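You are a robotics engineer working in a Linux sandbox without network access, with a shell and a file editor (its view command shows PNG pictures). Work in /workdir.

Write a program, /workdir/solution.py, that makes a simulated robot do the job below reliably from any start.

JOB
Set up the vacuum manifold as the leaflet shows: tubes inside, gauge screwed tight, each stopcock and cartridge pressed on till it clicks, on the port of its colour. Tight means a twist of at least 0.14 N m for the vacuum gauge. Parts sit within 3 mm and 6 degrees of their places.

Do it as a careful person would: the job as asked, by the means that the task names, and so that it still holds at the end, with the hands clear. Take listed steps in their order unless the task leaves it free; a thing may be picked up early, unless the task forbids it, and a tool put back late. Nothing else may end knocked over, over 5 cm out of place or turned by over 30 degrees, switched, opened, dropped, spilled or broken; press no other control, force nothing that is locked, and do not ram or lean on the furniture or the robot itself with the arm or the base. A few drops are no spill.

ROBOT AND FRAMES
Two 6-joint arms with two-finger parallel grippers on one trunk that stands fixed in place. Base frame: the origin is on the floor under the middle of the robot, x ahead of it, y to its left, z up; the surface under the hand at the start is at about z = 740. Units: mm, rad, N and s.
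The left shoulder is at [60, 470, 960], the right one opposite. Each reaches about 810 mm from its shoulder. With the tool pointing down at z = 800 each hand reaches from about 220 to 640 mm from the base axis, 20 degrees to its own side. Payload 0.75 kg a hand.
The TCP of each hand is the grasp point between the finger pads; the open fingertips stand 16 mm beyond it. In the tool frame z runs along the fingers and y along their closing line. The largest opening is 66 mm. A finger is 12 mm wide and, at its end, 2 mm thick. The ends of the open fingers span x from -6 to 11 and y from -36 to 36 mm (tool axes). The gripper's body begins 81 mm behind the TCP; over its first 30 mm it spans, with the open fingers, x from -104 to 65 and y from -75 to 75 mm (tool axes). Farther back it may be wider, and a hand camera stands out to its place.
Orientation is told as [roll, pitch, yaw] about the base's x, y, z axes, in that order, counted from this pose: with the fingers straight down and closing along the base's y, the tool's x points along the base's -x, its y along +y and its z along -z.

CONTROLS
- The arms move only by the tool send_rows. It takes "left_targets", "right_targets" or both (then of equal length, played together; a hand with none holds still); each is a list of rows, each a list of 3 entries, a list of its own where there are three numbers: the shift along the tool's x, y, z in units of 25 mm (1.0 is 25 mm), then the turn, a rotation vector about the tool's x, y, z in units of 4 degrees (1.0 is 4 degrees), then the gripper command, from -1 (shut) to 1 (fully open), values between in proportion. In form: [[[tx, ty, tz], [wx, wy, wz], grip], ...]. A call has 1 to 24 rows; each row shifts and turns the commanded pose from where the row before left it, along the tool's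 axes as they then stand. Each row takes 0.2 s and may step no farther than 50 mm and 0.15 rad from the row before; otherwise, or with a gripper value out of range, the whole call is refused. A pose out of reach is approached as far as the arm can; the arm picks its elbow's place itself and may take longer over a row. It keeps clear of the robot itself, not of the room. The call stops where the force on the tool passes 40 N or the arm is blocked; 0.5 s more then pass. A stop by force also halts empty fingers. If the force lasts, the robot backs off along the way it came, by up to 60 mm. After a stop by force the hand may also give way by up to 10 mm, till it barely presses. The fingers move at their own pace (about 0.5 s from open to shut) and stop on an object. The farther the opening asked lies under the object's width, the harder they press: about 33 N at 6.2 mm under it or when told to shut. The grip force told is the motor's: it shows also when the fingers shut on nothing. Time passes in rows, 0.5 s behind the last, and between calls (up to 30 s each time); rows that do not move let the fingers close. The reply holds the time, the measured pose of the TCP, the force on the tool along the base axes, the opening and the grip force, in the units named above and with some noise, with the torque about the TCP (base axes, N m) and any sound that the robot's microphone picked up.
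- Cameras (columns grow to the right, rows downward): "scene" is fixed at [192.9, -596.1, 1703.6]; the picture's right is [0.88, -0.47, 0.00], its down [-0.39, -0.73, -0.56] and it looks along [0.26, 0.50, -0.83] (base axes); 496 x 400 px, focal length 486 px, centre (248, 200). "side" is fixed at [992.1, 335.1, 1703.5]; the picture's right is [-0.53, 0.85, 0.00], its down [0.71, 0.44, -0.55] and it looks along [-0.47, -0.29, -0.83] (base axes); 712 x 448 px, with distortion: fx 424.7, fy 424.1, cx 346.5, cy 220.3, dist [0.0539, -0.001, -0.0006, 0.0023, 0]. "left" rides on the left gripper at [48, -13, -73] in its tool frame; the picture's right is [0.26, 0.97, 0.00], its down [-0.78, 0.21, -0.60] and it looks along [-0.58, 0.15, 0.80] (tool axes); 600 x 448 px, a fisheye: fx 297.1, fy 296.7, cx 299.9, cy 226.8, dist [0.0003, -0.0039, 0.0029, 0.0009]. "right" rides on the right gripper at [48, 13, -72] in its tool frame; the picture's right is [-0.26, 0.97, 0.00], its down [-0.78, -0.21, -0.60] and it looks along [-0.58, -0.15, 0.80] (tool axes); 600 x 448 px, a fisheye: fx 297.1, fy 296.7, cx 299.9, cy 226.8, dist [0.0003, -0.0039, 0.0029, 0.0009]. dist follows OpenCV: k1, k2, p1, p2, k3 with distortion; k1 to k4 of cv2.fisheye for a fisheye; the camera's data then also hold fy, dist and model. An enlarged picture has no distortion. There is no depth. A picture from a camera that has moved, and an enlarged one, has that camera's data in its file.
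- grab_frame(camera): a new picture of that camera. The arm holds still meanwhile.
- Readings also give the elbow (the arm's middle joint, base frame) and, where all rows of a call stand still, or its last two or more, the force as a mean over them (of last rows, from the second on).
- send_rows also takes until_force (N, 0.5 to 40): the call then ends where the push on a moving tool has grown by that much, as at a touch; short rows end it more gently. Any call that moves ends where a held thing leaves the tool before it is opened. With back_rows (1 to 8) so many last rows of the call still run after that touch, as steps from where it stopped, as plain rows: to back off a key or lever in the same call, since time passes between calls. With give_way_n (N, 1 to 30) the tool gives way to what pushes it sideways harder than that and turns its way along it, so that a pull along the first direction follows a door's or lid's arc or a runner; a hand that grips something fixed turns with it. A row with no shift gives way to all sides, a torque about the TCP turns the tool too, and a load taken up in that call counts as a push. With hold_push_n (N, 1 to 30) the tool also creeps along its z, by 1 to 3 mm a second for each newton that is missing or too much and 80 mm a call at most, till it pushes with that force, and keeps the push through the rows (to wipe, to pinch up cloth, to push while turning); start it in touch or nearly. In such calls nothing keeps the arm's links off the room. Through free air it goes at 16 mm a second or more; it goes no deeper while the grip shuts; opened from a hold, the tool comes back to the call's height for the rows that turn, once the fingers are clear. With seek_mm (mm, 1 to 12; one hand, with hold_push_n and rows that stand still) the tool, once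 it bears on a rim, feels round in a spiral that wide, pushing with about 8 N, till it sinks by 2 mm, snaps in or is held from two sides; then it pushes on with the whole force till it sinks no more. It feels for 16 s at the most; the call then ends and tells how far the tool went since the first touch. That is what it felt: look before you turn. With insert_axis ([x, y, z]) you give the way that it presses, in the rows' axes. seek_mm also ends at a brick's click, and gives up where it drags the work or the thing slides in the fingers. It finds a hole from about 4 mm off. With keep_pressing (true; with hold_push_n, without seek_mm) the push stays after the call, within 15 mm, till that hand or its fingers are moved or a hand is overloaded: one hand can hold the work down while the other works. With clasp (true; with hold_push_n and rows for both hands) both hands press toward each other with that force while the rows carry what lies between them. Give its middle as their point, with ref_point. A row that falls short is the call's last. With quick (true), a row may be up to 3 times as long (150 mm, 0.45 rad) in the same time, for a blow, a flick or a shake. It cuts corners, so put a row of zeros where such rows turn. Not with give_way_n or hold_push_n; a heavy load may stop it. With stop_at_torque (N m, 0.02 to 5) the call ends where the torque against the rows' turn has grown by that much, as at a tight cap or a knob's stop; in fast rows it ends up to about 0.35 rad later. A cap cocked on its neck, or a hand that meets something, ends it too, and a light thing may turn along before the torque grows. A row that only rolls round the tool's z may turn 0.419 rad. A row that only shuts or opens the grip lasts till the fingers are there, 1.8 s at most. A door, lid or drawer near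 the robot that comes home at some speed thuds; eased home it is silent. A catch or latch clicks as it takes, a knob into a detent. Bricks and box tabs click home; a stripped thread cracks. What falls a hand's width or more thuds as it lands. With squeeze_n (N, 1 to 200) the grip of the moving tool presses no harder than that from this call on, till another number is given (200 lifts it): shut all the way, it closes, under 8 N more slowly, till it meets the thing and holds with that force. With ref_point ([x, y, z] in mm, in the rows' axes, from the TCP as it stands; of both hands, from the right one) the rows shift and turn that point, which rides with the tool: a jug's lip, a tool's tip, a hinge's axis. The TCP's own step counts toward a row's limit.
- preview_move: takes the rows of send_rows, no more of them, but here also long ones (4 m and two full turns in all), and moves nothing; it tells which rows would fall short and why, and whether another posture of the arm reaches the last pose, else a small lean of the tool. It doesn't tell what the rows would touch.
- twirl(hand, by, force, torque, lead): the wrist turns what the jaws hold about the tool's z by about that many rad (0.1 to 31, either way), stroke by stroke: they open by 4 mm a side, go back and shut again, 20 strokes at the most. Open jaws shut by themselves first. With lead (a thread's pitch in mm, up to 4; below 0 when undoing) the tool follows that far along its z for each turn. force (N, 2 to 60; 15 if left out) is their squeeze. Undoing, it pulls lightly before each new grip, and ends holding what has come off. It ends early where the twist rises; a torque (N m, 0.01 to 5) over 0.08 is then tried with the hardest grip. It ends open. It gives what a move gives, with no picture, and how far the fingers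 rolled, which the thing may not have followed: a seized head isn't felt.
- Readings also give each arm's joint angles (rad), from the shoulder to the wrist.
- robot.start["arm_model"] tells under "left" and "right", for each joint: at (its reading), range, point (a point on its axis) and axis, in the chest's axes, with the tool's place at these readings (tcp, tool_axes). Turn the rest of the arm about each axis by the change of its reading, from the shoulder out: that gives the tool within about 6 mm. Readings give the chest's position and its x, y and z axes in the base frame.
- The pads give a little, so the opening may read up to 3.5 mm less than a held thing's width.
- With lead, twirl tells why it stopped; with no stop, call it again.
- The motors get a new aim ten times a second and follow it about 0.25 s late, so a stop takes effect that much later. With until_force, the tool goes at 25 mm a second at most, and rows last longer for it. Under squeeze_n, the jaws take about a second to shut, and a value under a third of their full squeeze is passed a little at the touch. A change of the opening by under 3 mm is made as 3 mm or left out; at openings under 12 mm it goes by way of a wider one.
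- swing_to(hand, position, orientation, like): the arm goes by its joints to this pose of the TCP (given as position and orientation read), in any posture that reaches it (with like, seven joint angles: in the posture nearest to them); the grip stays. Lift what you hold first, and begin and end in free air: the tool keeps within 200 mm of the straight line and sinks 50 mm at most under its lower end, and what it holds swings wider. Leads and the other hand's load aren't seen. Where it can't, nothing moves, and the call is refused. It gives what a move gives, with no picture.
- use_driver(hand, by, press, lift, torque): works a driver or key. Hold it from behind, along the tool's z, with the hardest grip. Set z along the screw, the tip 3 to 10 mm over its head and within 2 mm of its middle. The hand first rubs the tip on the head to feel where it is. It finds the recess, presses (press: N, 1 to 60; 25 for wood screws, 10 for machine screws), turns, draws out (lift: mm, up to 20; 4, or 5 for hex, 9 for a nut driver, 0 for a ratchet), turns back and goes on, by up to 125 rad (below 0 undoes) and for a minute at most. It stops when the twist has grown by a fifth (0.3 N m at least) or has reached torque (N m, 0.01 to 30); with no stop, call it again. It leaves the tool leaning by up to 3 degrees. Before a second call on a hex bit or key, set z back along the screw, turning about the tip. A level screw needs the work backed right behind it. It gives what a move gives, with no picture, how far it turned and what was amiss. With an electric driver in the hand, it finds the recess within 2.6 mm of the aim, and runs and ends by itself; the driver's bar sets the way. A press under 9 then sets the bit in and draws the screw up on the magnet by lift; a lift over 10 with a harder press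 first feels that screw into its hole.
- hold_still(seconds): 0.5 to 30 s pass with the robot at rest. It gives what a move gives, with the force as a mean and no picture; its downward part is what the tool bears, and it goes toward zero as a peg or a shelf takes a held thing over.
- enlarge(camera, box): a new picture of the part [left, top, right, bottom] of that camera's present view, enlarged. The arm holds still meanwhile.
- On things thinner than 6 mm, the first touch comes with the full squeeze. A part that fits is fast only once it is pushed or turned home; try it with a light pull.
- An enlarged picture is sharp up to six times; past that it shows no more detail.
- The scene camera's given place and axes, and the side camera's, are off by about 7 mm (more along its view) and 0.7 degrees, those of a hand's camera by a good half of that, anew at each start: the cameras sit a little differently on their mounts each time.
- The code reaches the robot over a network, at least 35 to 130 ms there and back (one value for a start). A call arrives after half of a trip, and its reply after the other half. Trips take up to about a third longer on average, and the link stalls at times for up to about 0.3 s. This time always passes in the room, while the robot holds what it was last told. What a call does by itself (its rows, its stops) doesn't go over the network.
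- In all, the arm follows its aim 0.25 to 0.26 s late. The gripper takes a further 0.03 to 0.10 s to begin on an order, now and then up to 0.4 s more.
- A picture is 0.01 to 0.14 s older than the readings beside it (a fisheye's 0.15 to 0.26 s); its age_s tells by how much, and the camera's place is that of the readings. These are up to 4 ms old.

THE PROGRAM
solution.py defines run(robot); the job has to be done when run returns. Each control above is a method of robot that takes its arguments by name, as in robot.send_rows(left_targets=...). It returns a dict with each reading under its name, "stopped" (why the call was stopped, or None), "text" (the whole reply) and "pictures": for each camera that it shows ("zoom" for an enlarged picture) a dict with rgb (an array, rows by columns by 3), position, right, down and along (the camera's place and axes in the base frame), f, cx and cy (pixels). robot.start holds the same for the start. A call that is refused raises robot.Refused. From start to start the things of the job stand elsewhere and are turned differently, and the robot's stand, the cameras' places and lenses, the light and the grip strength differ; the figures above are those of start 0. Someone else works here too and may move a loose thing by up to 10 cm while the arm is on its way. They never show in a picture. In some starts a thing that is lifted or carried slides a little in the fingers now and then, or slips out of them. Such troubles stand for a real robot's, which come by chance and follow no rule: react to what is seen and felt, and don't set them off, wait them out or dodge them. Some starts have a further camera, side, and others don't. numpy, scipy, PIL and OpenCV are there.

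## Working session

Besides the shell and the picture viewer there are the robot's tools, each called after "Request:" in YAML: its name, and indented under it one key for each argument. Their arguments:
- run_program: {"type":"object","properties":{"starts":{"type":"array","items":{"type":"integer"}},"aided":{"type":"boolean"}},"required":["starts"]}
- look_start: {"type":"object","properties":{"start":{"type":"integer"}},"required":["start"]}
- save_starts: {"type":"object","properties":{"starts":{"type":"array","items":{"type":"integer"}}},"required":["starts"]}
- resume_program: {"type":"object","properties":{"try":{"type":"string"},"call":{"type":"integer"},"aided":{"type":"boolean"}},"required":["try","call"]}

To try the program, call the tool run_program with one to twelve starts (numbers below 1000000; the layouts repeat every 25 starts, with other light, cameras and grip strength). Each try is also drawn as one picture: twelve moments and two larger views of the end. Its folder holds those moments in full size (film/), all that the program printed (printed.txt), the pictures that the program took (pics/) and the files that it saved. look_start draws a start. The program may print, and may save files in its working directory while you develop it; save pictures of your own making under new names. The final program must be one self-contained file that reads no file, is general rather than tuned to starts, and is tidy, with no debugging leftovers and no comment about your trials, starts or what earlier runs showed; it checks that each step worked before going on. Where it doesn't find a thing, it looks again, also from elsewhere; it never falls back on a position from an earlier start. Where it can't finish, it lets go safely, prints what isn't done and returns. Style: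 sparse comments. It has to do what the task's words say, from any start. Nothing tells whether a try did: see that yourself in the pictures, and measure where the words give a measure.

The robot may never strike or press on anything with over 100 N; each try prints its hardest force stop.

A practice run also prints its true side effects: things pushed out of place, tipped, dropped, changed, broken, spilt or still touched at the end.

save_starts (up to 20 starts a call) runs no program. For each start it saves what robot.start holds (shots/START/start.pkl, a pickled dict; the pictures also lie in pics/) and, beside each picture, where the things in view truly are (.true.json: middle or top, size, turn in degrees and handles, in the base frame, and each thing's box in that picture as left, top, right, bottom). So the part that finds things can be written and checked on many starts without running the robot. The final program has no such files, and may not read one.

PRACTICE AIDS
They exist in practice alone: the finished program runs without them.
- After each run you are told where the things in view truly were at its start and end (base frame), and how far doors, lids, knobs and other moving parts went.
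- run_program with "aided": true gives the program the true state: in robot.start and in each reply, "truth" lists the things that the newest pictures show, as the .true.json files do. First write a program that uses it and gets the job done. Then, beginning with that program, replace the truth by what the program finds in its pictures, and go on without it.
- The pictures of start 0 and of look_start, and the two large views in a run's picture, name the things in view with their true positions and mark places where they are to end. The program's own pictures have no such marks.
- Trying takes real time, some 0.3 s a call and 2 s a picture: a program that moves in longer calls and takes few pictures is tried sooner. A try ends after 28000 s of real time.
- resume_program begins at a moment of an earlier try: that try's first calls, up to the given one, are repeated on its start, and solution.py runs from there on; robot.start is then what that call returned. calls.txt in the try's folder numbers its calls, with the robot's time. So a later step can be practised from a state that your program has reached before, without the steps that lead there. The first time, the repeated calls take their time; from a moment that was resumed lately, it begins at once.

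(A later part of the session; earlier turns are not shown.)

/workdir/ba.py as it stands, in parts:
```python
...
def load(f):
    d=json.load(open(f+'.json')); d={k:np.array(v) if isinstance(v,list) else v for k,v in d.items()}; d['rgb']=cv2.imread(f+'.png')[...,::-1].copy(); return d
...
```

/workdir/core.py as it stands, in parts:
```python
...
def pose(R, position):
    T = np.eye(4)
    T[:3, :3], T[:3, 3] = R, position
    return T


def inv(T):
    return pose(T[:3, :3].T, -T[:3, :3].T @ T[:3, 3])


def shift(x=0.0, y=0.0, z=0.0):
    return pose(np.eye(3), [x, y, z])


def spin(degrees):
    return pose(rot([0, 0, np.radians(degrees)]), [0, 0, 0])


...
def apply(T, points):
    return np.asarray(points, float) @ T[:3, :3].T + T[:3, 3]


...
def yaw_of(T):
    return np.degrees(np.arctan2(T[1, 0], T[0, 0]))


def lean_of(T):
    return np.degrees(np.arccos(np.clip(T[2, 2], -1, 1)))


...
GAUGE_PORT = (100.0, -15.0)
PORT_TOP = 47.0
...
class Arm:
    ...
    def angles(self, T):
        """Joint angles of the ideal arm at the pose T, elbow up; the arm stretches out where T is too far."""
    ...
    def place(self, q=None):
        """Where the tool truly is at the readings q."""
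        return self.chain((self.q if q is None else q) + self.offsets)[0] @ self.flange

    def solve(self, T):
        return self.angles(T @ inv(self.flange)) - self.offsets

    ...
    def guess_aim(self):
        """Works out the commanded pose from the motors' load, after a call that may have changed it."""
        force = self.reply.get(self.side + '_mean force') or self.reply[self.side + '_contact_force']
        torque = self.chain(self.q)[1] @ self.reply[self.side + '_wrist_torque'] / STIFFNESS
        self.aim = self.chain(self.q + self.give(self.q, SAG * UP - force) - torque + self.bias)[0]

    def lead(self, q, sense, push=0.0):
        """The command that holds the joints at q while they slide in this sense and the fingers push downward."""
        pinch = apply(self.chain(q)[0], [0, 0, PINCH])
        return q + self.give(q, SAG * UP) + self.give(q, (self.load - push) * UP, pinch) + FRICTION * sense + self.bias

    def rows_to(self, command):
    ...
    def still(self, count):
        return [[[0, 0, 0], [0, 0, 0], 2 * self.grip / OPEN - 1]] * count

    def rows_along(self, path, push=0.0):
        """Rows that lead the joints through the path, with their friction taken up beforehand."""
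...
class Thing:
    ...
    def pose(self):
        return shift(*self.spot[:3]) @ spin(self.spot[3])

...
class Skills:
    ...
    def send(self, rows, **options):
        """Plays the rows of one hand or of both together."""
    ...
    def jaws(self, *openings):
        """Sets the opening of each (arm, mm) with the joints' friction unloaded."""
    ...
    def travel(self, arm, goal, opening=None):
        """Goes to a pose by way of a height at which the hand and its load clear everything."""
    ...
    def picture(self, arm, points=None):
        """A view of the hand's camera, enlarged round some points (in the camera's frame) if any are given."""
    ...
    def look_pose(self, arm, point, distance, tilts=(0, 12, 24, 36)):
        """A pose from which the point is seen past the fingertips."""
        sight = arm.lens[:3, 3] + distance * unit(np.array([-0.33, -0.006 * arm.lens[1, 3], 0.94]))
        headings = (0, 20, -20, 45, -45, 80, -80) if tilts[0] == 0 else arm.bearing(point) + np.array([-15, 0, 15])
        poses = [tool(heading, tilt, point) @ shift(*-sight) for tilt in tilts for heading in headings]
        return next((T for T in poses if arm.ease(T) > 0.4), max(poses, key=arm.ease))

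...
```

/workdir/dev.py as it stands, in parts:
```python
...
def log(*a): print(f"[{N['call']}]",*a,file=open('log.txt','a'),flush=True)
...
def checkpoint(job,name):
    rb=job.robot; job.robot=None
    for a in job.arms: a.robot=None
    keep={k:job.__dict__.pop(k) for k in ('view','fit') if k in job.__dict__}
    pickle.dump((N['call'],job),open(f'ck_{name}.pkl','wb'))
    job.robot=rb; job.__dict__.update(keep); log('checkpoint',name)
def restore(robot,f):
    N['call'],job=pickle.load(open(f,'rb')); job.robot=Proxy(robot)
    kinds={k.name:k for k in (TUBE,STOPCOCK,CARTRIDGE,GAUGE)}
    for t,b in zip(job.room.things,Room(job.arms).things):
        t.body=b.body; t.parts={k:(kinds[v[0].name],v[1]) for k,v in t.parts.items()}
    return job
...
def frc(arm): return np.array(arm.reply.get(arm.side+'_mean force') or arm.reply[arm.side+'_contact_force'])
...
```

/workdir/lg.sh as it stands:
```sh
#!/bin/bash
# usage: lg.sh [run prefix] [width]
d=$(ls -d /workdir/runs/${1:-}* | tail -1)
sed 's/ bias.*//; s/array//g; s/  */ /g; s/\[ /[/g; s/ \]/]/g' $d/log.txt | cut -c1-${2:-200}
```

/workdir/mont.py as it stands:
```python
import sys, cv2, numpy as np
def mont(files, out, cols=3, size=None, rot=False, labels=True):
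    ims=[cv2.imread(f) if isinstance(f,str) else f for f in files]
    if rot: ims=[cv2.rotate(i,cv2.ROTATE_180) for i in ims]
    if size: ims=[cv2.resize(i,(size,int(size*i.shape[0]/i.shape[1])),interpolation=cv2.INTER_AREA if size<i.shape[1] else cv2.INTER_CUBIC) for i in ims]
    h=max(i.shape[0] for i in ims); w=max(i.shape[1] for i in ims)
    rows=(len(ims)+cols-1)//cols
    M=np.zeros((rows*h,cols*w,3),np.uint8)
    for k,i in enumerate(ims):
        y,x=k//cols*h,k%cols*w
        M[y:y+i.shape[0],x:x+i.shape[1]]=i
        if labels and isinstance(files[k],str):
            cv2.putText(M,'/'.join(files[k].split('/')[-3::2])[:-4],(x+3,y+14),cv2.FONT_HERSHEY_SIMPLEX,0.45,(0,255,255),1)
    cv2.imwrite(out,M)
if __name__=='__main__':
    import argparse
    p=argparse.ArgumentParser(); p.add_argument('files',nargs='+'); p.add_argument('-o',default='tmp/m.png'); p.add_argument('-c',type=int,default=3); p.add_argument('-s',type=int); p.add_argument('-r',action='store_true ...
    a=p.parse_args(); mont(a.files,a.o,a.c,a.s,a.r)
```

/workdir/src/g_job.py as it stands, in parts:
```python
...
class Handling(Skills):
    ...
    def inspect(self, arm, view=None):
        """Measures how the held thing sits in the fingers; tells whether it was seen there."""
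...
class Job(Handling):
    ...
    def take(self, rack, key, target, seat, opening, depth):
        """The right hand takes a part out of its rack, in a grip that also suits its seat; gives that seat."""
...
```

```bash
cd /workdir; ./lg.sh 017 500| grep -v slide; d=$(ls -d runs/* | tail -1); head -30 $d/twirl.txt | grep -v left_; python3 mont.py $d/[a-d]*.png -o tmp/a.png -c 3 -s 450
```

```text
[281] travel left [230.9 47. 945.] miss [0.9 0.7 -9.3] 1.0 deg gap 65.5 str 327 q5 0.43
[282] a [0.1 0.4 -4.3 -0. 0.1 -0.] [0.8 1.8 8.7] [-3.3 0.6 -0.3] 38.4 [1. -0.8 1.1 0. 1.4 -0.]
[283] lower to 15 push 0 got [1.4 -0.6 9.4] [-0.8 -0.4 0.1] F [4.5 7.8 -0.9] gap 38.2
[284] b [1.4 -0.6 9.4 -0.8 -0.4 0.1] [4.5 7.8 -0.9] [-2.4 0.9 0.] 38.2 [1. -0.8 1. 0. 1.4 -0.]
[291] lower to -3 push 0 got [0.5 -0.1 -2.6] [-0.1 -0. 0.2] F [1.5 3.1 0.7] gap 38.2
[292] lower to -5 push 1 got [1. -0.1 -4.6] [-0.1 -0. 0.2] F [-3.9 -5.9 -0.9] gap 38.2
[293] c [1. -0.1 -4.6 -0.1 -0. 0.2] [-3.9 -5.9 -0.9] [3. -2. -0.2] 38.2 [1. -0.8 1.1 0. 1.4 -0.]
[294] >> twirl the grip shut on nothing | heard: thud / fingers rolled: 2.618 / strokes: 2 / stopped: the grip shut on nothing
[295] d0 [-1.8 14.6 2.7 0.1 0.9 -137.4] [2.2 3.7 0.9] [-1.1 -0.2 0.2] 0.0 [1. -0.8 1. 0. 1.4 2.4]
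[295] checkpoint tw
[296] >> twirl the jaws are shut, and hold nothing | fingers rolled: 0.0 / strokes: 0 / stopped: the jaws are shut, and hold nothing
[297] d1 [-1.8 14.5 2.6 0.1 0.9 -137.4] [1.8 3.2 0.7] [-0.8 -0.4 0.5] 0.0 [1. -0.8 1. 0. 1.4 2.4]
time_s: 542.1
right_position: [333.3, -47.2, 924.4]
right_orientation: [-0.014, 0.005, -1.391]
right_contact_force: [2.1, 3.8, -0.6]
right_mean force: [2.24, 3.68, 0.9]
right_wrist_torque: [-0.11, -0.02, 0.02]
right_finger_gap: 0.0
right_grasp_force: 6.8
right_joint angles: [0.991, 0.562, 0.0, 1.203, 0.014, 1.382, 2.379]
right_elbow: [175.0, -293.9, 1182.0]
chest position: [0.1, 0.3, 959.8]
chest axes: [[1.0, 0.0, 0.0], [0.0, 1.0, 0.0], [0.0, 0.0, 1.0]]
heard: thud
fingers rolled: 2.618
strokes: 2
stopped: the grip shut on nothing
time_s: 544.3
```

View /workdir/tmp/a.png

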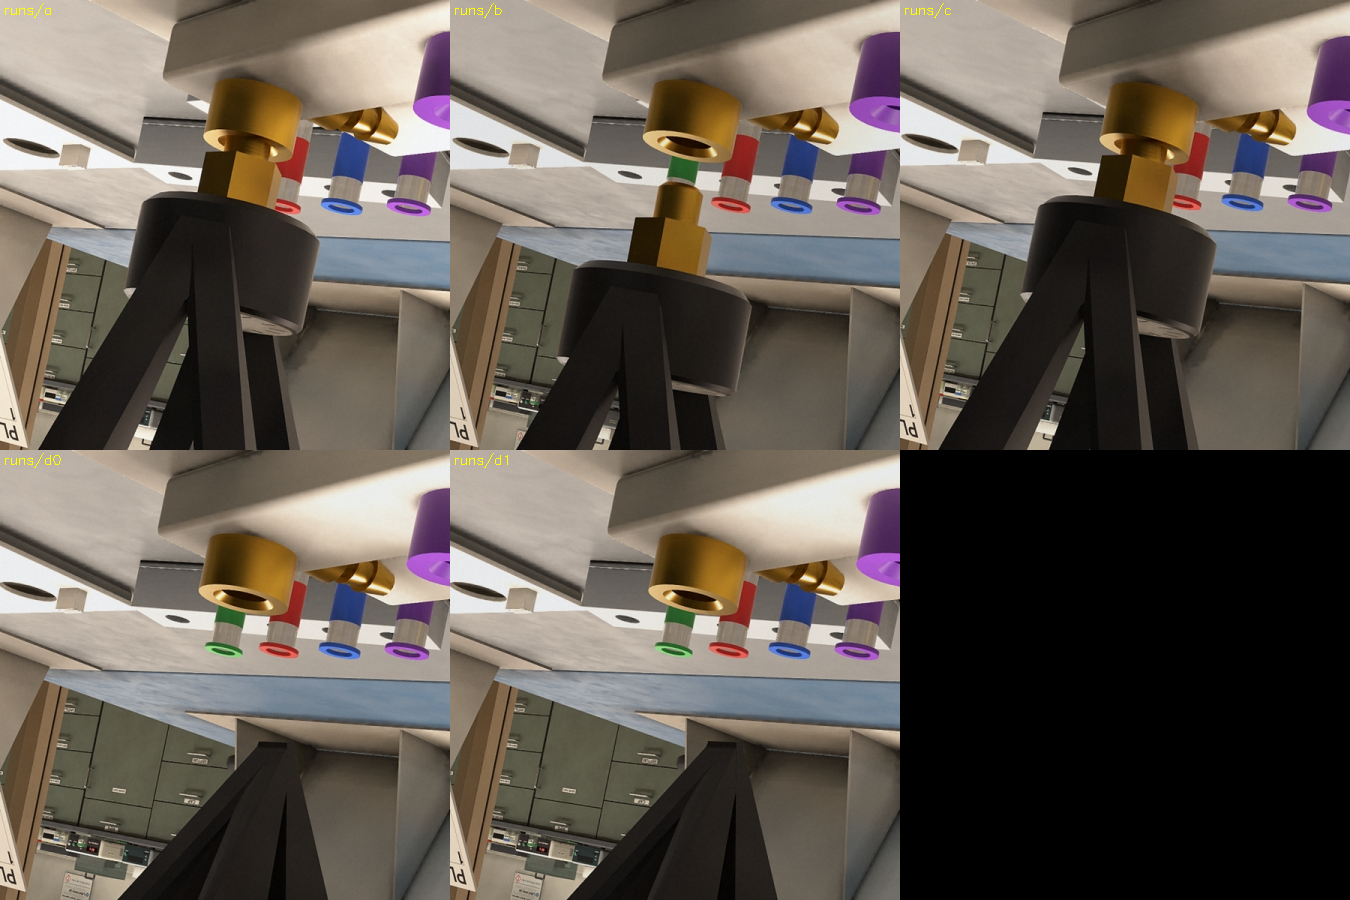

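```bash
cd /workdir; cat > solution.py <<'E'
import sys; sys.path.insert(0,'/workdir')
from dev import *
def run(robot):
    job=self=restore(robot,'/workdir/runs/016_start0/ck_put_gauge.pkl')
    arm,L,lid=self.right,self.left,self.room.lid
    p=apply(lid.pose,[*GAUGE_PORT,PORT_TOP+8])
    self.travel(L,self.look_pose(L,p,300,(55,)))
    log(arm.limits.T)
    def st(tag): 
        T=inv(self.goal)@arm.place()@arm.held.pose
        log(tag,T[:3,3],'yaw %.0f lean %.1f'%(yaw_of(T),lean_of(T)),frc(arm),np.array(arm.reply['right_wrist_torque'])*100,arm.gap,'q6 %.2f'%arm.q[5],'lag %.1f'%(1000*(arm.angles(arm.aim)[5]-arm.q[5])))
    def shot(tag):
        v=self.picture(L,apply(inv(L.place()@L.lens),p+np.array([[25,25,40],[-25,-25,-20],[25,-25,0],[-25,25,0]])))
        cv2.imwrite(tag+'.png',v.rgb[...,::-1].astype(np.uint8)); st(tag)
    def turn(by,push,step=0.1):
        T=inv(self.goal)@arm.place()@arm.held.pose; n=int(abs(by)/step)+1
        path=[arm.solve(self.goal@shift(z=T[2,3])@spin(yaw_of(T)-np.degrees(by*(i+1)/n))@inv(arm.held.pose)) for i in range(n)]
        self.send({arm:arm.rows_along(path,push)+arm.still(2)})
    def regrip(by):
        self.jaws((arm,52)); turn(by,0,0.13); self.jaws((arm,0))
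    shot('a')
    turn(-2.5,2); shot('b')
    for k in range(5): turn(1.0,3); st('t%d'%k)
    shot('c'); checkpoint(self,'first')
    for j in range(2):
        regrip(-5); st('re')
        for k in range(5):
            turn(1.0,3); st('t%d'%k)
            if abs(arm.reply['right_wrist_torque'][2])>0.25: shot('e'); return
        shot('d%d'%j)
E
```

```text
(no output)
```

Request:
resume_program:
  try: "016_start0"
  call: 279

```text
start 0: the program ran to its end; ended at 589 s after 32 calls; force stops 0; side effects: sp gauge is still touched; picture: runs/018_start0/film.png
truly, at the start (base frame, mm): manifold tank middle [463.0, 67.0, 793.0], turned -68.0 degrees; tube carrier middle [404.0, 356.0, 786.0], turned -118.0 degrees; manifold lid middle [621.0, 362.0, 763.0], turned -88.0 degrees; collection tube middle [682.0, -258.0, 787.0], turned -104.0 degrees; collection tube middle [672.0, -297.0, 787.0], turned -104.0 degrees; collection tube middle [663.0, -336.0, 787.0], turned -104.0 degrees; collection tube middle [653.0, -375.0, 787.0], turned -104.0 degrees; collection tube middle [643.0, -414.0, 787.0], turned -104.0 degrees; red stopcock middle [357.0, -212.0, 764.0], turned -98.0 degrees; red cartridge middle [558.0, -243.0, 782.0], turned -89.0 degrees; yellow stopcock middle [346.0, -292.0, 764.0], turned -98.0 degrees; yellow cartridge middle [556.0, -123.0, 782.0], turned -89.0 degrees; green stopcock middle [368.0, -133.0, 764.0], turned -98.0 degrees; green cartridge middle [558.0, -283.0, 782.0], turned -89.0 degrees; blue stopcock middle [362.0, -173.0, 764.0], turned -98.0 degrees; blue cartridge middle [557.0, -203.0, 782.0], turned -89.0 degrees
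truly, at the end (base frame, mm): manifold tank middle [319.0, 50.0, 793.0], turned -80.0 degrees; tube carrier middle [321.0, 51.0, 794.0], turned -80.0 degrees; manifold lid middle [319.0, 50.0, 855.0], turned -80.0 degrees; collection tube middle [288.0, 147.0, 794.0], turned -44.0 degrees; red stopcock middle [357.0, -212.0, 764.0], turned -98.0 degrees; red cartridge middle [558.0, -243.0, 782.0], turned -89.0 degrees; yellow stopcock middle [346.0, -292.0, 764.0], turned -98.0 degrees; yellow cartridge middle [556.0, -123.0, 782.0], turned -89.0 degrees; green stopcock middle [368.0, -133.0, 764.0], turned -98.0 degrees; green cartridge middle [558.0, -283.0, 782.0], turned -89.0 degrees; blue stopcock middle [362.0, -173.0, 764.0], turned -98.0 degrees; blue cartridge middle [557.0, -203.0, 782.0], turned -89.0 degrees; purple stopcock middle [351.0, -252.0, 764.0], turned -98.0 degrees; purple cartridge middle [556.0, -163.0, 782.0], turned -89.0 degrees; vacuum gauge middle [322.0, -51.0, 892.0], turned -173.0 degrees; valve holder middle [352.0, -242.0, 748.0], turned -98.0 degrees
```

```bash
cd /workdir; ./lg.sh 018 300| grep -v slide; d=$(ls -d runs/* | tail -1); python3 mont.py $d/[a-e]*.png -o tmp/a.png -c 5 -s 300
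```

```text
[281] travel left [182. 93.4 963.9] miss [0.8 0.3 -7.8] 1.3 deg gap 65.5 str 285 q5 0.55
[281] [[-3.1 -3.2 -0.2 -3.1 -1.8 -3.1]
 [3.1 -0.2 2.9 3.1 2.2 3.1]]
[282] a [0.2 0.4 -4.4] yaw -0 lean 0.1 [0.5 2.5 9.9] [-39. 4. 2.] 38.4 q6 -0.02 lag 1.6
[285] b [2.2 0.7 -6.9] yaw 143 lean 0.4 [6.2 10.6 -1.2] [20. -24. -4.] 38.4 q6 -2.51 lag -3.5
[286] t0 [2.2 0.2 -7.3] yaw 86 lean 0.3 [-7.8 -11.9 4.3] [-5. -9. 7.] 38.4 q6 -1.51 lag 9.2
[287] t1 [1. -0.4 -7.4] yaw 29 lean 0.4 [-9.1 -12.7 4.6] [9. -14. 7.] 38.2 q6 -0.52 lag 12.4
[288] t2 [0.4 -0.4 -7.6] yaw -28 lean 0.1 [9.4 15.3 7.4] [-12. 36. 4.] 38.2 q6 0.47 lag 8.1
[289] t3 [0.8 0.3 -7.9] yaw -85 lean 0.2 [7.1 10.8 1.8] [-9. -6. 7.] 38.2 q6 1.46 lag 7.9
[290] t4 [1.4 0.9 -8.] yaw -142 lean 0.3 [8.2 11.3 3.7] [-16. 14. 6.] 38.2 q6 2.46 lag 7.7
[291] c [1.4 0.9 -8.] yaw -142 lean 0.3 [8.2 11.3 3.7] [-16. 14. 6.] 38.2 q6 2.46 lag 7.7
[291] checkpoint first
[292] jaws [('right', 52, 52.3, 0.0, ([325.3, -49.9, 913.9]))]
[295] jaws [('right', 0, 38.2, 33.0, ([325.4, -50.9, 912.6]))]
[295] re [1.9 0.2 -9.] yaw 144 lean 0.4 [-3.4 -4.5 -0.1] [31. -20. -5.] 38.2 q6 -2.54 lag 2.4
[296] t0 [1.4 -0. -9.4] yaw 87 lean 0.4 [-7. -12.1 5.2] [-1. -6. 10.] 38.2 q6 -1.53 lag 8.3
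[297] t1 [0.7 -0.3 -9.8] yaw 30 lean 0.3 [-5.8 -7.5 6.5] [-9. -10. 10.] 38.2 q6 -0.54 lag 7.5
[298] t2 [0.3 -0.3 -9.9] yaw -27 lean 0.2 [8.4 15. 6.9] [-57. 2. 10.] 38.2 q6 0.45 lag 11.1
[299] t3 [0.8 -0.2 -10.3] yaw -84 lean 0.1 [6.6 11. 3.7] [1. -5. 11.] 38.2 q6 1.44 lag 7.2
[300] t4 [1.4 0.4 -10.4] yaw -141 lean 0.1 [9.5 13.8 4.7] [-28. 18. 5.] 38.2 q6 2.44 lag 5.8
[301] d0 [1.4 0.4 -10.4] yaw -141 lean 0.1 [9.5 13.8 4.7] [-28. 18. 5.] 38.2 q6 2.44 lag 5.8
[302] jaws [('right', 52, 52.3, 0.1, ([324.7, -50.6, 911.2]))]
[305] jaws [('right', 0, 38.6, 33.0, ([324.5, -52.3, 909.6]))]
[305] re [2.9 -1.4 -12.] yaw 145 lean 0.6 [-2.7 -2.8 -0.1] [23. -26. 3.] 38.6 q6 -2.55 lag 0.7
[306] t0 [2.1 -1.1 -12.5] yaw 88 lean 0.5 [-1.4 -3.1 10.7] [-54. 38. 8.] 38.6 q6 -1.55 lag 9.4
[307] t1 [1. -1.1 -12.9] yaw 31 lean 0.4 [-9.1 -13.1 5.] [11. -19. 10.] 38.6 q6 -0.55 lag 8.4
[308] t2 [0.9 -0.4 -13.] yaw -26 lean 0.1 [7.7 12.7 6.2] [-43. 0. 5.] 38.6 q6 0.44 lag 7.3
[309] t3 [1.3 -0.2 -13.2] yaw -83 lean 0.4 [8.6 12.1 4.9] [-37. 10. 7.] 38.6 q6 1.44 lag 4.0
[310] t4 [1.7 0.1 -13.2] yaw -141 lean 0.2 [8.4 10.1 4.2] [7. 10. 6.] 38.6 q6 2.43 lag 5.0
[311] d1 [1.7 0.1 -13.2] yaw -141 lean 0.2 [8.4 10.1 4.2] [7. 10. 6.] 38.6 q6 2.43 lag 5.0
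```

View /workdir/tmp/a.png

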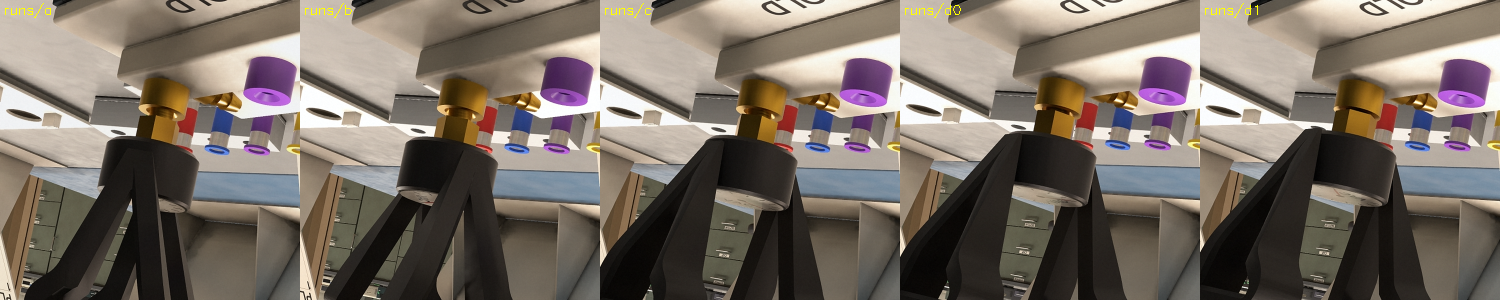

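```bash
cd /workdir; cat > solution.py <<'E'
import sys; sys.path.insert(0,'/workdir')
from dev import *
def run(robot):
    job=self=restore(robot,'/workdir/runs/018_start0/ck_first.pkl')
    arm,L,lid=self.right,self.left,self.room.lid
    p=apply(lid.pose,[*GAUGE_PORT,PORT_TOP+8])
    def st(tag): 
        T=inv(self.goal)@arm.place()@arm.held.pose
        log(tag,T[:3,3],'yaw %.0f lean %.1f'%(yaw_of(T),lean_of(T)),frc(arm),np.array(arm.reply['right_wrist_torque'])*100,arm.gap,arm.reply['right_grasp_force'],'q6 %.2f'%arm.q[5],'lag %.1f'%(1000*(arm.angles(arm.aim)[5]-arm.q[5])))
    def shot(tag):
        v=self.picture(L,apply(inv(L.place()@L.lens),p+np.array([[15,15,20],[-15,-15,-10],[15,-15,0],[-15,15,0]])))
        cv2.imwrite(tag+'.png',v.rgb[...,::-1].astype(np.uint8)); st(tag)
    H=arm.held.pose.copy()
    def turn(by,push,z,step=0.1):
        T=inv(self.goal)@arm.place()@H; n=int(abs(by)/step)+1
        if z is None: z=T[2,3]
        path=[arm.solve(self.goal@shift(z=z)@spin(yaw_of(T)-np.degrees(by*(i+1)/n))@inv(H)) for i in range(n)]
        self.send({arm:arm.rows_along(path,push)+arm.still(2)})
    def regrip(by):
        self.jaws((arm,52)); turn(by,0,-7,0.13); arm.grip=0; self.send({arm:arm.rows_to(arm.lead(arm.q,0.0))+arm.still(8)},squeeze_n=8)
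    for j in range(7):
        regrip(-2.5-arm.q[5]); self.inspect(arm); st('re')
        for k in range(3):
            turn(1.66,2,None); st('t%d'%k)
            if abs(arm.reply['right_wrist_torque'][2])>0.2:
                shot('e'); self.inspect(arm); turn(0.5,2,None); shot('f'); self.inspect(arm); checkpoint(self,'tight'); return
        shot('d%d'%j)
E
```

```text
(no output)
```

Request:
resume_program:
  try: "018_start0"
  call: 291

```text
start 0: the program ran to its end; ended at 724 s after 63 calls; force stops 0; side effects: sp gauge is still touched; picture: runs/019_start0/film.png
truly, at the start (base frame, mm): manifold tank middle [463.0, 67.0, 793.0], turned -68.0 degrees; tube carrier middle [404.0, 356.0, 786.0], turned -118.0 degrees; manifold lid middle [621.0, 362.0, 763.0], turned -88.0 degrees; collection tube middle [682.0, -258.0, 787.0], turned -104.0 degrees; collection tube middle [672.0, -297.0, 787.0], turned -104.0 degrees; collection tube middle [663.0, -336.0, 787.0], turned -104.0 degrees; collection tube middle [653.0, -375.0, 787.0], turned -104.0 degrees; collection tube middle [643.0, -414.0, 787.0], turned -104.0 degrees; red stopcock middle [357.0, -212.0, 764.0], turned -98.0 degrees; red cartridge middle [558.0, -243.0, 782.0], turned -89.0 degrees; yellow stopcock middle [346.0, -292.0, 764.0], turned -98.0 degrees; yellow cartridge middle [556.0, -123.0, 782.0], turned -89.0 degrees; green stopcock middle [368.0, -133.0, 764.0], turned -98.0 degrees; green cartridge middle [558.0, -283.0, 782.0], turned -89.0 degrees; blue stopcock middle [362.0, -173.0, 764.0], turned -98.0 degrees; blue cartridge middle [557.0, -203.0, 782.0], turned -89.0 degrees
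truly, at the end (base frame, mm): manifold tank middle [319.0, 50.0, 793.0], turned -80.0 degrees; tube carrier middle [321.0, 51.0, 794.0], turned -80.0 degrees; manifold lid middle [318.0, 51.0, 855.0], turned -80.0 degrees; collection tube middle [288.0, 147.0, 794.0], turned -44.0 degrees; red stopcock middle [357.0, -212.0, 764.0], turned -98.0 degrees; red cartridge middle [558.0, -243.0, 782.0], turned -89.0 degrees; yellow stopcock middle [346.0, -292.0, 764.0], turned -98.0 degrees; yellow cartridge middle [556.0, -123.0, 782.0], turned -89.0 degrees; green stopcock middle [368.0, -133.0, 764.0], turned -98.0 degrees; green cartridge middle [558.0, -283.0, 782.0], turned -89.0 degrees; blue stopcock middle [362.0, -173.0, 764.0], turned -98.0 degrees; blue cartridge middle [557.0, -203.0, 782.0], turned -89.0 degrees; purple stopcock middle [351.0, -252.0, 764.0], turned -98.0 degrees; purple cartridge middle [556.0, -163.0, 782.0], turned -89.0 degrees; vacuum gauge middle [321.0, -51.0, 891.0], turned -50.0 degrees; valve holder middle [352.0, -242.0, 748.0], turned -98.0 degrees
```

```bash
cd /workdir; ./lg.sh 019 300| grep -v 'slide\|jaws\|inspect'; d=$(ls -d runs/* | tail -1); python3 mont.py $d/[a-e]*.png $d/f.png $(ls $d/ov/* | tail -3) -o tmp/a.png -c 5 -s 300
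```

```text
[296] re [1.9 0.2 -5.4] yaw 142 lean 0.3 [-3.5 -4.1 -0.9] [19. -18. 1.] 39.3 6.4 q6 -2.49 lag 3.6
[297] t0 [1.2 -0.1 -6.3] yaw 47 lean 0.6 [-8.8 -12.2 1.9] [24. -26. 6.] 39.3 5.8 q6 -0.83 lag 9.8
[298] t1 [0.8 -0.3 -6.3] yaw -48 lean 0.6 [5.1 8.4 -0.8] [18. -16. 7.] 39.3 5.9 q6 0.81 lag 13.8
[299] t2 [1.5 0.6 -7.1] yaw -143 lean 0.5 [9.6 13. 2.4] [-26. 14. 10.] 39.3 6.2 q6 2.47 lag 3.9
[300] d0 [1.5 0.6 -7.1] yaw -143 lean 0.5 [9.6 13. 2.4] [-26. 14. 10.] 39.3 6.2 q6 2.47 lag 3.9
[305] re [1.1 -0.2 -6.5] yaw 142 lean 0.4 [0.4 1.8 -0.1] [-22. 2. -1.] 39.3 6.7 q6 -2.49 lag 3.6
[306] t0 [0.2 -0.8 -7.1] yaw 46 lean 0.2 [-7.6 -10.5 2.9] [2. 17. 2.] 39.3 7.1 q6 -0.82 lag 3.6
[307] t1 [0.7 0.1 -7.5] yaw -49 lean 0.5 [8.6 14.4 3.5] [-17. 28. 6.] 39.3 6.2 q6 0.83 lag 1.5
[308] t2 [1.3 0.4 -7.9] yaw -144 lean 0.3 [6. 8.3 -1.7] [25. -26. 5.] 39.3 6.7 q6 2.49 lag 6.6
[309] d1 [1.3 0.4 -7.9] yaw -144 lean 0.3 [6. 8.3 -1.7] [25. -26. 5.] 39.3 6.7 q6 2.49 lag 6.6
[314] re [1.7 0.5 -4.9] yaw 141 lean 0.3 [-5.6 -8. -0.8] [23. -27. -2.] 38.9 5.5 q6 -2.49 lag 1.1
[315] t0 [1.8 -0.3 -6.] yaw 46 lean 0.6 [-4.3 -6.4 5.5] [-29. 9. 7.] 39.1 5.5 q6 -0.83 lag 10.0
[316] t1 [0. 0.5 -7.4] yaw -48 lean 0.5 [6.7 12. 0.1] [-3. 17. 4.] 39.1 5.0 q6 0.82 lag 9.7
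[317] t2 [1.3 0.3 -10.1] yaw -143 lean 0.4 [8.3 11.6 -0.3] [1. -17. 20.] 39.1 6.2 q6 2.47 lag 15.5
[318] d2 [1.3 0.3 -10.1] yaw -143 lean 0.4 [8.3 11.6 -0.3] [1. -17. 20.] 39.1 6.2 q6 2.47 lag 15.5
[323] re [2. -0.4 -6.1] yaw 141 lean 0.5 [-6.5 -9.1 -1.] [17. -20. 2.] 39.3 7.9 q6 -2.49 lag 3.1
[324] t0 [1.6 -0.9 -11.2] yaw 47 lean 0.7 [-10.3 -15.5 0.] [18. -20. 15.] 39.3 7.3 q6 -0.83 lag 16.0
[325] t1 [0.2 -0.6 -15.3] yaw -48 lean 0.8 [4.7 9.6 0.2] [-31. 8. 8.] 39.1 6.9 q6 0.82 lag 7.4
[326] t2 [1. -0.3 -19.] yaw -143 lean 0.8 [7.2 10. 0.1] [-32. 8. 19.] 38.9 6.5 q6 2.47 lag 11.0
[327] d3 [1. -0.3 -19.] yaw -143 lean 0.8 [7.2 10. 0.1] [-32. 8. 19.] 38.9 6.5 q6 2.47 lag 11.0
[332] re [1.5 0.5 -3.7] yaw 141 lean 0.5 [-6.5 -9.2 -1.2] [20. -21. 1.] 39.3 7.1 q6 -2.49 lag 2.2
[333] t0 [1.6 -0.8 -8.1] yaw 46 lean 0.8 [-8.9 -13.7 -0.4] [9. -16. 14.] 39.3 7.5 q6 -0.83 lag 12.2
[334] t1 [-0. -0.7 -11.6] yaw -49 lean 0.7 [6.9 12.3 0.6] [22. -8. 6.] 39.1 6.5 q6 0.82 lag 5.9
[335] t2 [1.7 -1. -15.9] yaw -143 lean 1.0 [6.3 9.8 -0.2] [-13. 3. 14.] 38.9 6.5 q6 2.47 lag 13.4
[336] d4 [1.7 -1. -15.9] yaw -143 lean 1.0 [6.3 9.8 -0.2] [-13. 3. 14.] 38.9 6.5 q6 2.47 lag 13.4
[341] re [1.2 0.1 -5.2] yaw 141 lean 0.5 [-6.6 -9.7 -0.9] [18. -20. -3.] 39.3 8.0 q6 -2.48 lag 0.3
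[342] t0 [1.5 -1. -10.2] yaw 46 lean 0.8 [-10.5 -15.6 0.4] [19. -18. 17.] 39.3 7.7 q6 -0.82 lag 14.4
[343] t1 [-0.3 -0.9 -14.2] yaw -49 lean 0.8 [7.7 15.8 0.4] [-29. 11. 8.] 39.1 6.7 q6 0.83 lag 8.4
[344] t2 [1.2 -0.1 -17.8] yaw -144 lean 0.7 [8.9 12.7 -0.1] [24. -4. 13.] 38.9 6.7 q6 2.49 lag 4.7
[345] d5 [1.2 -0.1 -17.8] yaw -144 lean 0.7 [8.9 12.7 -0.1] [24. -4. 13.] 38.9 6.7 q6 2.49 lag 4.7
[350] re [1.2 -0.6 -8.3] yaw 140 lean 0.0 [-6.8 -10. -1.1] [13. -18. -2.] 39.3 8.0 q6 -2.48 lag -1.7
[351] t0 [1.5 -0.5 -12.9] yaw 45 lean 0.0 [-10.3 -15.5 0.] [10. -11. 18.] 39.3 7.8 q6 -0.82 lag 9.6
[352] t1 [0.1 -0. -15.5] yaw -49 lean 0.0 [4.3 8.9 0.2] [18. -17. 11.] 39.1 7.2 q6 0.83 lag 9.5
[353] t2 [1.3 -1. -18.7] yaw -144 lean 0.0 [8. 10.9 0.5] [28. -19. 13.] 38.9 6.8 q6 2.49 lag 5.4
[354] d6 [1.3 -1. -18.7] yaw -144 lean 0.0 [8. 10.9 0.5] [28. -19. 13.] 38.9 6.8 q6 2.49 lag 5.4[ WARN:0@0.065] global loadsave.cpp:275 findDecoder imread_('runs/019_start0/f.png'): can't open/read file: check file path/integrity
Traceback (most recent call last):
  File "/workdir/mont.py", line 18, in <module>
    a=p.parse_args(); mont(a.files,a.o,a.c,a.s,a.r)
                      ~~~~^^^^^^^^^^^^^^^^^^^^^^^^^
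  File "/workdir/mont.py", line 5, in mont
    if size: ims=[cv2.resize(i,(size,int(size*i.shape[0]/i.shape[1])),interpolation=cv2.INTER_AREA if size<i.shape[1] else cv2.INTER_CUBIC) for i in ims]
                                              ^^^^^^^
AttributeError: 'NoneType' object has no attribute 'shape'
```

View /workdir/tmp/a.png

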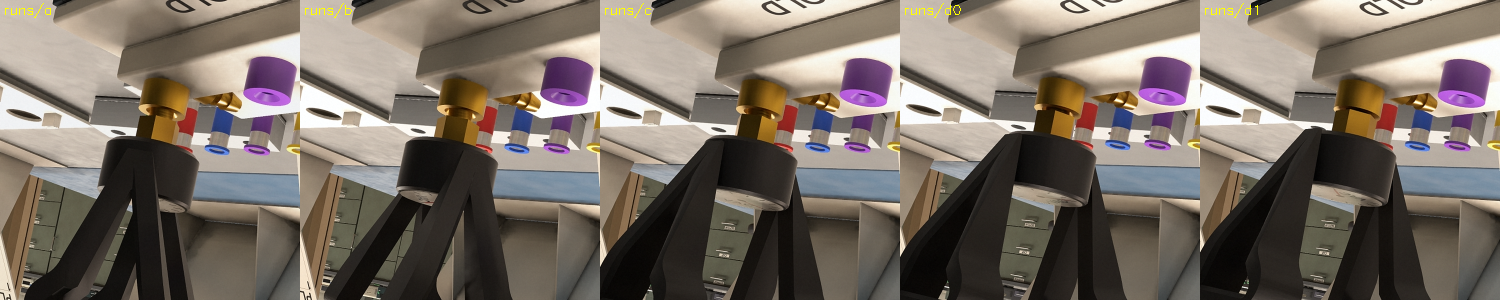

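```bash
cd /workdir; d=runs/019_start0; python3 mont.py $d/d[0-3].png $d/d6.png $(ls $d/ov/* | sed -n '2,6p') -o tmp/a.png -c 5 -s 280
cat > solution.py <<'E'
import sys; sys.path.insert(0,'/workdir')
from dev import *
def run(robot):
    job=self=restore(robot,'/workdir/runs/018_start0/ck_first.pkl')
    arm,L,lid=self.right,self.left,self.room.lid
    arm.take(robot.start); arm.guess_aim(); arm.push=0
    def st(tag): 
        T=inv(self.goal)@arm.place()@H
        log(tag,T[:3,3],'yaw %.0f lean %.1f'%(yaw_of(T),lean_of(T)),frc(arm),np.array(arm.reply['right_wrist_torque'])*100,arm.gap,arm.reply['right_grasp_force'],'q6 %.3f'%arm.q[5],'lag %.1f'%(1000*(arm.angles(arm.aim)[5]-arm.q[5])))
    H=arm.held.pose.copy()
    def shot(tag):
        v=self.picture(arm,apply(inv(arm.lens)@H,arm.held.corners)); cv2.imwrite(tag+'.png',v.rgb[...,::-1].astype(np.uint8))
    def turn(by,push,z,step=0.1):
        T=inv(self.goal)@arm.place()@H; n=int(abs(by)/step)+1
        if z is None: z=T[2,3]
        path=[arm.solve(self.goal@shift(z=z)@spin(yaw_of(T)-np.degrees(by*(i+1)/n))@inv(H)) for i in range(n)]
        self.send({arm:arm.rows_along(path,push)+arm.still(2)})
    self.jaws((arm,52)); turn(-1.2-arm.q[5],0,-8,0.13)
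    for sq in (10,14,20,33):
        arm.grip=0; self.send({arm:arm.rows_to(arm.lead(arm.q,0.0))+arm.still(8)},squeeze_n=sq); st('sq%d'%sq); shot('s%02da'%sq)
        for k in range(4):
            turn(0.15,0,-8,0.03); st('t%d'%k)
        shot('s%02db'%sq)
        self.jaws((arm,52)); turn(-0.6,0,-8)
E
```

```text
(no output)
```

View /workdir/tmp/a.png

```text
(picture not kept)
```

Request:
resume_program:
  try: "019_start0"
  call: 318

```text
start 0: the program ran to its end; ended at 688 s after 39 calls; force stops 0; side effects: none; picture: runs/020_start0/film.png
truly, at the start (base frame, mm): manifold tank middle [463.0, 67.0, 793.0], turned -68.0 degrees; tube carrier middle [404.0, 356.0, 786.0], turned -118.0 degrees; manifold lid middle [621.0, 362.0, 763.0], turned -88.0 degrees; collection tube middle [682.0, -258.0, 787.0], turned -104.0 degrees; collection tube middle [672.0, -297.0, 787.0], turned -104.0 degrees; collection tube middle [663.0, -336.0, 787.0], turned -104.0 degrees; collection tube middle [653.0, -375.0, 787.0], turned -104.0 degrees; collection tube middle [643.0, -414.0, 787.0], turned -104.0 degrees; red stopcock middle [357.0, -212.0, 764.0], turned -98.0 degrees; red cartridge middle [558.0, -243.0, 782.0], turned -89.0 degrees; yellow stopcock middle [346.0, -292.0, 764.0], turned -98.0 degrees; yellow cartridge middle [556.0, -123.0, 782.0], turned -89.0 degrees; green stopcock middle [368.0, -133.0, 764.0], turned -98.0 degrees; green cartridge middle [558.0, -283.0, 782.0], turned -89.0 degrees; blue stopcock middle [362.0, -173.0, 764.0], turned -98.0 degrees; blue cartridge middle [557.0, -203.0, 782.0], turned -89.0 degrees
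truly, at the end (base frame, mm): manifold tank middle [319.0, 50.0, 793.0], turned -80.0 degrees; tube carrier middle [321.0, 51.0, 794.0], turned -80.0 degrees; manifold lid middle [319.0, 51.0, 855.0], turned -80.0 degrees; collection tube middle [314.0, 9.0, 794.0], turned -9.0 degrees; collection tube middle [308.0, 44.0, 794.0], turned -109.0 degrees; collection tube middle [302.0, 78.0, 794.0], turned -9.0 degrees; collection tube middle [295.0, 112.0, 794.0], turned -29.0 degrees; collection tube middle [288.0, 147.0, 794.0], turned -44.0 degrees; red stopcock middle [357.0, -212.0, 764.0], turned -98.0 degrees; red cartridge middle [558.0, -243.0, 782.0], turned -89.0 degrees; yellow stopcock middle [346.0, -292.0, 764.0], turned -98.0 degrees; yellow cartridge middle [556.0, -123.0, 782.0], turned -89.0 degrees; green stopcock middle [368.0, -133.0, 764.0], turned -98.0 degrees; green cartridge middle [558.0, -283.0, 782.0], turned -89.0 degrees; blue stopcock middle [362.0, -173.0, 764.0], turned -98.0 degrees; blue cartridge middle [557.0, -203.0, 782.0], turned -89.0 degrees
```

```bash
cd /workdir; ./lg.sh 020 300| grep -v 'slide\|jaws\|inspect'; d=$(ls -d runs/* | tail -1); python3 mont.py $d/s??[ab].png -o tmp/b.png -c 8 -s 200
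```

```text
[295] sq10 [1.7 -0. -12.] yaw 67 lean 0.4 [4.1 7.9 3.1] [-28. 11. -1.] 38.9 8.4 q6 -1.184 lag 1.2
[297] t0 [1.6 -1.6 -10.6] yaw 59 lean 0.6 [-9.5 -14.7 0.1] [17. -21. 30.] 38.9 8.5 q6 -1.043 lag 17.6
[298] t1 [1.2 -1.4 -9.6] yaw 51 lean 0.5 [-9.3 -13.5 -4.] [7. -11. 30.] 39.1 9.7 q6 -0.905 lag 14.9
[299] t2 [1.1 -0.5 -9.8] yaw 43 lean 0.2 [-3.7 -5.2 -1.1] [-15. 5. 20.] 39.1 9.7 q6 -0.767 lag 15.4
[300] t3 [1. -1. -9.7] yaw 35 lean 0.3 [-5.4 -7.9 -2.5] [12. -12. 26.] 38.9 8.5 q6 -0.631 lag 18.5
[304] sq14 [1. -0.2 -10.1] yaw 69 lean 0.5 [-1.7 -0.4 0.3] [0. -16. -3.] 39.1 12.7 q6 -1.227 lag 1.3
[306] t0 [1.4 -0.3 -10.] yaw 61 lean 0.4 [-3.1 -4.9 0.1] [-8. 1. 22.] 38.6 13.2 q6 -1.081 lag 10.9
[307] t1 [0.6 -1. -9.3] yaw 54 lean 0.6 [-9.8 -15.2 -0.1] [25. -20. 31.] 38.6 12.8 q6 -0.947 lag 19.5
[308] t2 [0.5 -0.9 -10.] yaw 46 lean 0.5 [-8.3 -13.2 0.] [16. -14. 34.] 39.1 13.5 q6 -0.815 lag 21.1
[309] t3 [0.1 -0.8 -9.7] yaw 38 lean 0.4 [-9.4 -13.9 0.1] [17. -11. 22.] 39.1 14.0 q6 -0.682 lag 19.0
[313] sq20 [0.2 -0. -9.2] yaw 73 lean 0.6 [-4.6 -6.3 -0.1] [0. -16. -2.] 38.6 17.7 q6 -1.283 lag 3.2
[315] t0 [0.1 -0.2 -9.6] yaw 66 lean 0.5 [-9.1 -13.8 -0.2] [20. -17. 41.] 38.9 19.4 q6 -1.159 lag 30.4
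[316] t1 [-0.1 -0.3 -9.5] yaw 58 lean 0.4 [-7.8 -11.2 -0.1] [-3. 7. 21.] 38.6 19.2 q6 -1.023 lag 16.9
[317] t2 [0.2 -0.1 -9.2] yaw 51 lean 0.4 [-7.5 -12.1 -0.1] [11. -2. 45.] 38.4 18.3 q6 -0.903 lag 32.0
[318] t3 [-0.3 -0.4 -9.1] yaw 44 lean 0.3 [-7. -11.2 -0.1] [-3. -3. 46.] 38.9 19.2 q6 -0.782 lag 29.7
[322] sq33 [0.1 0.3 -10.3] yaw 78 lean 0.5 [-8.9 -13.1 0.2] [31. -19. -2.] 38.2 33.3 q6 -1.381 lag 1.1
[324] t0 [0.6 -0.4 -10.3] yaw 73 lean 0.7 [-7.7 -14.1 0.1] [34. -10. 81.] 38.2 32.9 q6 -1.279 lag 52.1
[325] t1 [0.6 -0.7 -10.] yaw 67 lean 0.8 [-2. -4.6 1.3] [-30. 22. 69.] 38.6 32.5 q6 -1.174 lag 45.9
[326] t2 [0.3 0.1 -10.2] yaw 60 lean 0.7 [-2.6 -4.8 1.2] [-35. 29. 47.] 38.4 33.2 q6 -1.054 lag 31.0
[327] t3 [-0.1 -0.1 -10.2] yaw 53 lean 0.7 [-9. -14. 0.] [17. -17. 59.] 38.2 32.5 q6 -0.940 lag 36.9
```

View /workdir/tmp/b.png

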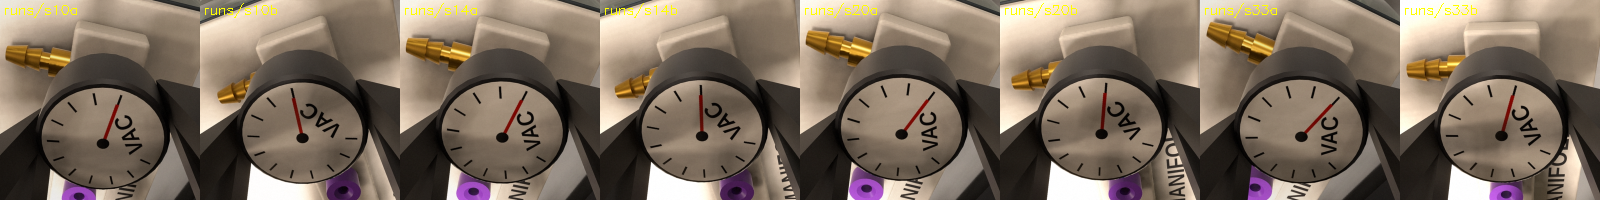

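```bash
cd /workdir; python3 - <<'E'
import numpy as np
np.set_printoptions(precision=1,suppress=True,linewidth=200)
for r in ('016',):
  for l in open(f'/workdir/runs/{r}_start0/drift.txt'):
    p=l.split(); D=np.array([float(x) for x in p[2:]])
    print(p[0],p[1],D[:2],'pos',D[8:11],'rot',D[11:14]*1000,'q',D[14:20]*1000)
import pickle,dev
for f in ('012_start0/ck_prepare','014_start0/ck_draw_tank','014_start0/ck_put_tube0','015_start0/ck_put_tube2','015_start0/ck_put_tube4','015_start0/ck_put_lid','016_start0/ck_put_gauge'):
    n,j=pickle.load(open('runs/'+f+'.pkl','rb')); print(f,[a.bias*1000 for a in j.arms])
E
```

```text
252 right [0. 0.] pos [ 0.   2.2 -0.4] rot [4.7 2.1 3.8] q [-0.2  6.3 -9.7  3.9 -1.  -3.4]
254 right [0. 0.] pos [4.  1.3 1.1] rot [-1.7 -7.  -3.3] q [  1.8   4.7 -12.3  -6.6   1.8   9.9]
256 right [0. 0.] pos [ 3.6  0.3 -0.3] rot [-2.5 -6.8  3.7] q [-0.5  6.4 -8.8 -7.5 -2.8  1.5]
257 right [0. 0.] pos [ 4.3  0.8 -0.2] rot [ 1.1 -7.4 -4.6] q [ -1.8   6.6 -10.6  -3.2  -3.3   5.4]
259 right [0. 0.] pos [ 4.3  1.5 -0.5] rot [ 0.9 -5.  -3.1] q [ -0.4   9.4 -13.3  -1.9  -1.    4.2]
260 right [0. 0.] pos [ 4.5  2.1 -0.3] rot [ 1.  -9.2  9. ] q [  2.2   8.1 -12.1  -4.6  -4.8  -3.2]
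261 right [0. 0.] pos [3.4 1.2 0.5] rot [-0.2 -4.8 -5.9] q [  0.6   5.4 -10.8  -3.4   1.1   9.1]
264 right [0. 0.] pos [3.4 1.3 2.7] rot [10.6 -3.8  0.4] q [ -5.3   1.8 -12.2   2.5  -0.5  -6. ]
267 right [0. 0.] pos [ 3.2  1.  -0.1] rot [ 2.8 -5.3 -1.3] q [-3.2  5.7 -9.4 -3.  -1.5 -1.3]
270 right [0. 0.] pos [4.2 1.3 1.7] rot [ 3.2 -6.4 -1. ] q [ -4.3   6.9 -17.2  -3.8   4.3  -2.5]
271 right [0. 0.] pos [3.2 2.8 3.6] rot [ 3.9 -7.1 -2.3] q [ -0.8   7.9 -25.2  -4.   10.1   2.2]
272 right [0. 0.] pos [3.2 1.5 1.8] rot [ 1.5 -6.2 -2.8] q [ -1.9   6.6 -16.9  -4.5   5.6   1.6]
273 right [0. 0.] pos [1.9 3.1 2.4] rot [ 5.1 -8.2  0.9] q [  1.7   5.7 -17.6  -4.3   3.2   1.5]
274 right [0. 0.] pos [4.2 1.2 2.7] rot [ 4.2 -5.3 -7.2] q [ -4.9   6.  -18.8  -2.3   6.4   2.7]
275 right [0. 0.] pos [2.4 2.  0.3] rot [ 1.9 -1.6 -0.9] q [ -1.8   9.  -16.2  -0.3   4.7  -0.9]
276 right [0. 0.] pos [1.4 2.8 0.8] rot [ 3.9 -0.4  3.2] q [ -0.1   8.2 -16.5   1.8   4.7  -3.6]
277 right [0. 3.] pos [  0.5  -0.4 -12.5] rot [-22.7  17.5  -0.6] q [ -2.3  31.4 -10.6   2.6   7.8  -2.2]
012_start0/ck_prepare [array([ 0.4,  3.2,  2.5,  0. , -1.5,  0.8]), array([-1.7,  2.2, -0.2,  1.1,  1.7, -0.9])]
014_start0/ck_draw_tank [array([-0.3,  0.8,  0.5,  0. ,  0.7,  1. ]), array([-1.4,  3.3, -2.2,  0.8,  2.5, -0.4])]
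014_start0/ck_put_tube0 [array([-1.5,  3.2, -3. ,  0. ,  5.7,  0.7]), array([-1.1, -4.3,  3.5,  6.8, -0.5, -3.7])]
015_start0/ck_put_tube2 [array([-1.5,  3.2, -3. ,  0. ,  5.7,  0.7]), array([-0.7, -9.8, 20.4,  8.1, -8.2, -4.4])]
015_start0/ck_put_tube4 [array([-1.5,  3.2, -3. ,  0. ,  5.7,  0.7]), array([-0.4, -9.8, 17.2,  2.6, -7.2,  1.6])]
015_start0/ck_put_lid [array([-0.3,  6.3,  2.2, -0.7,  2.9,  0.5]), array([  2. , -10. ,  14.9,  -0.4,  -3. ,   4.7])]
016_start0/ck_put_gauge [array([-0.3,  6.3,  2.2, -0.7,  2.9,  0.5]), array([  0.2, -10.1,  12.5,   0.8,  -0.6,   0.7])]
```

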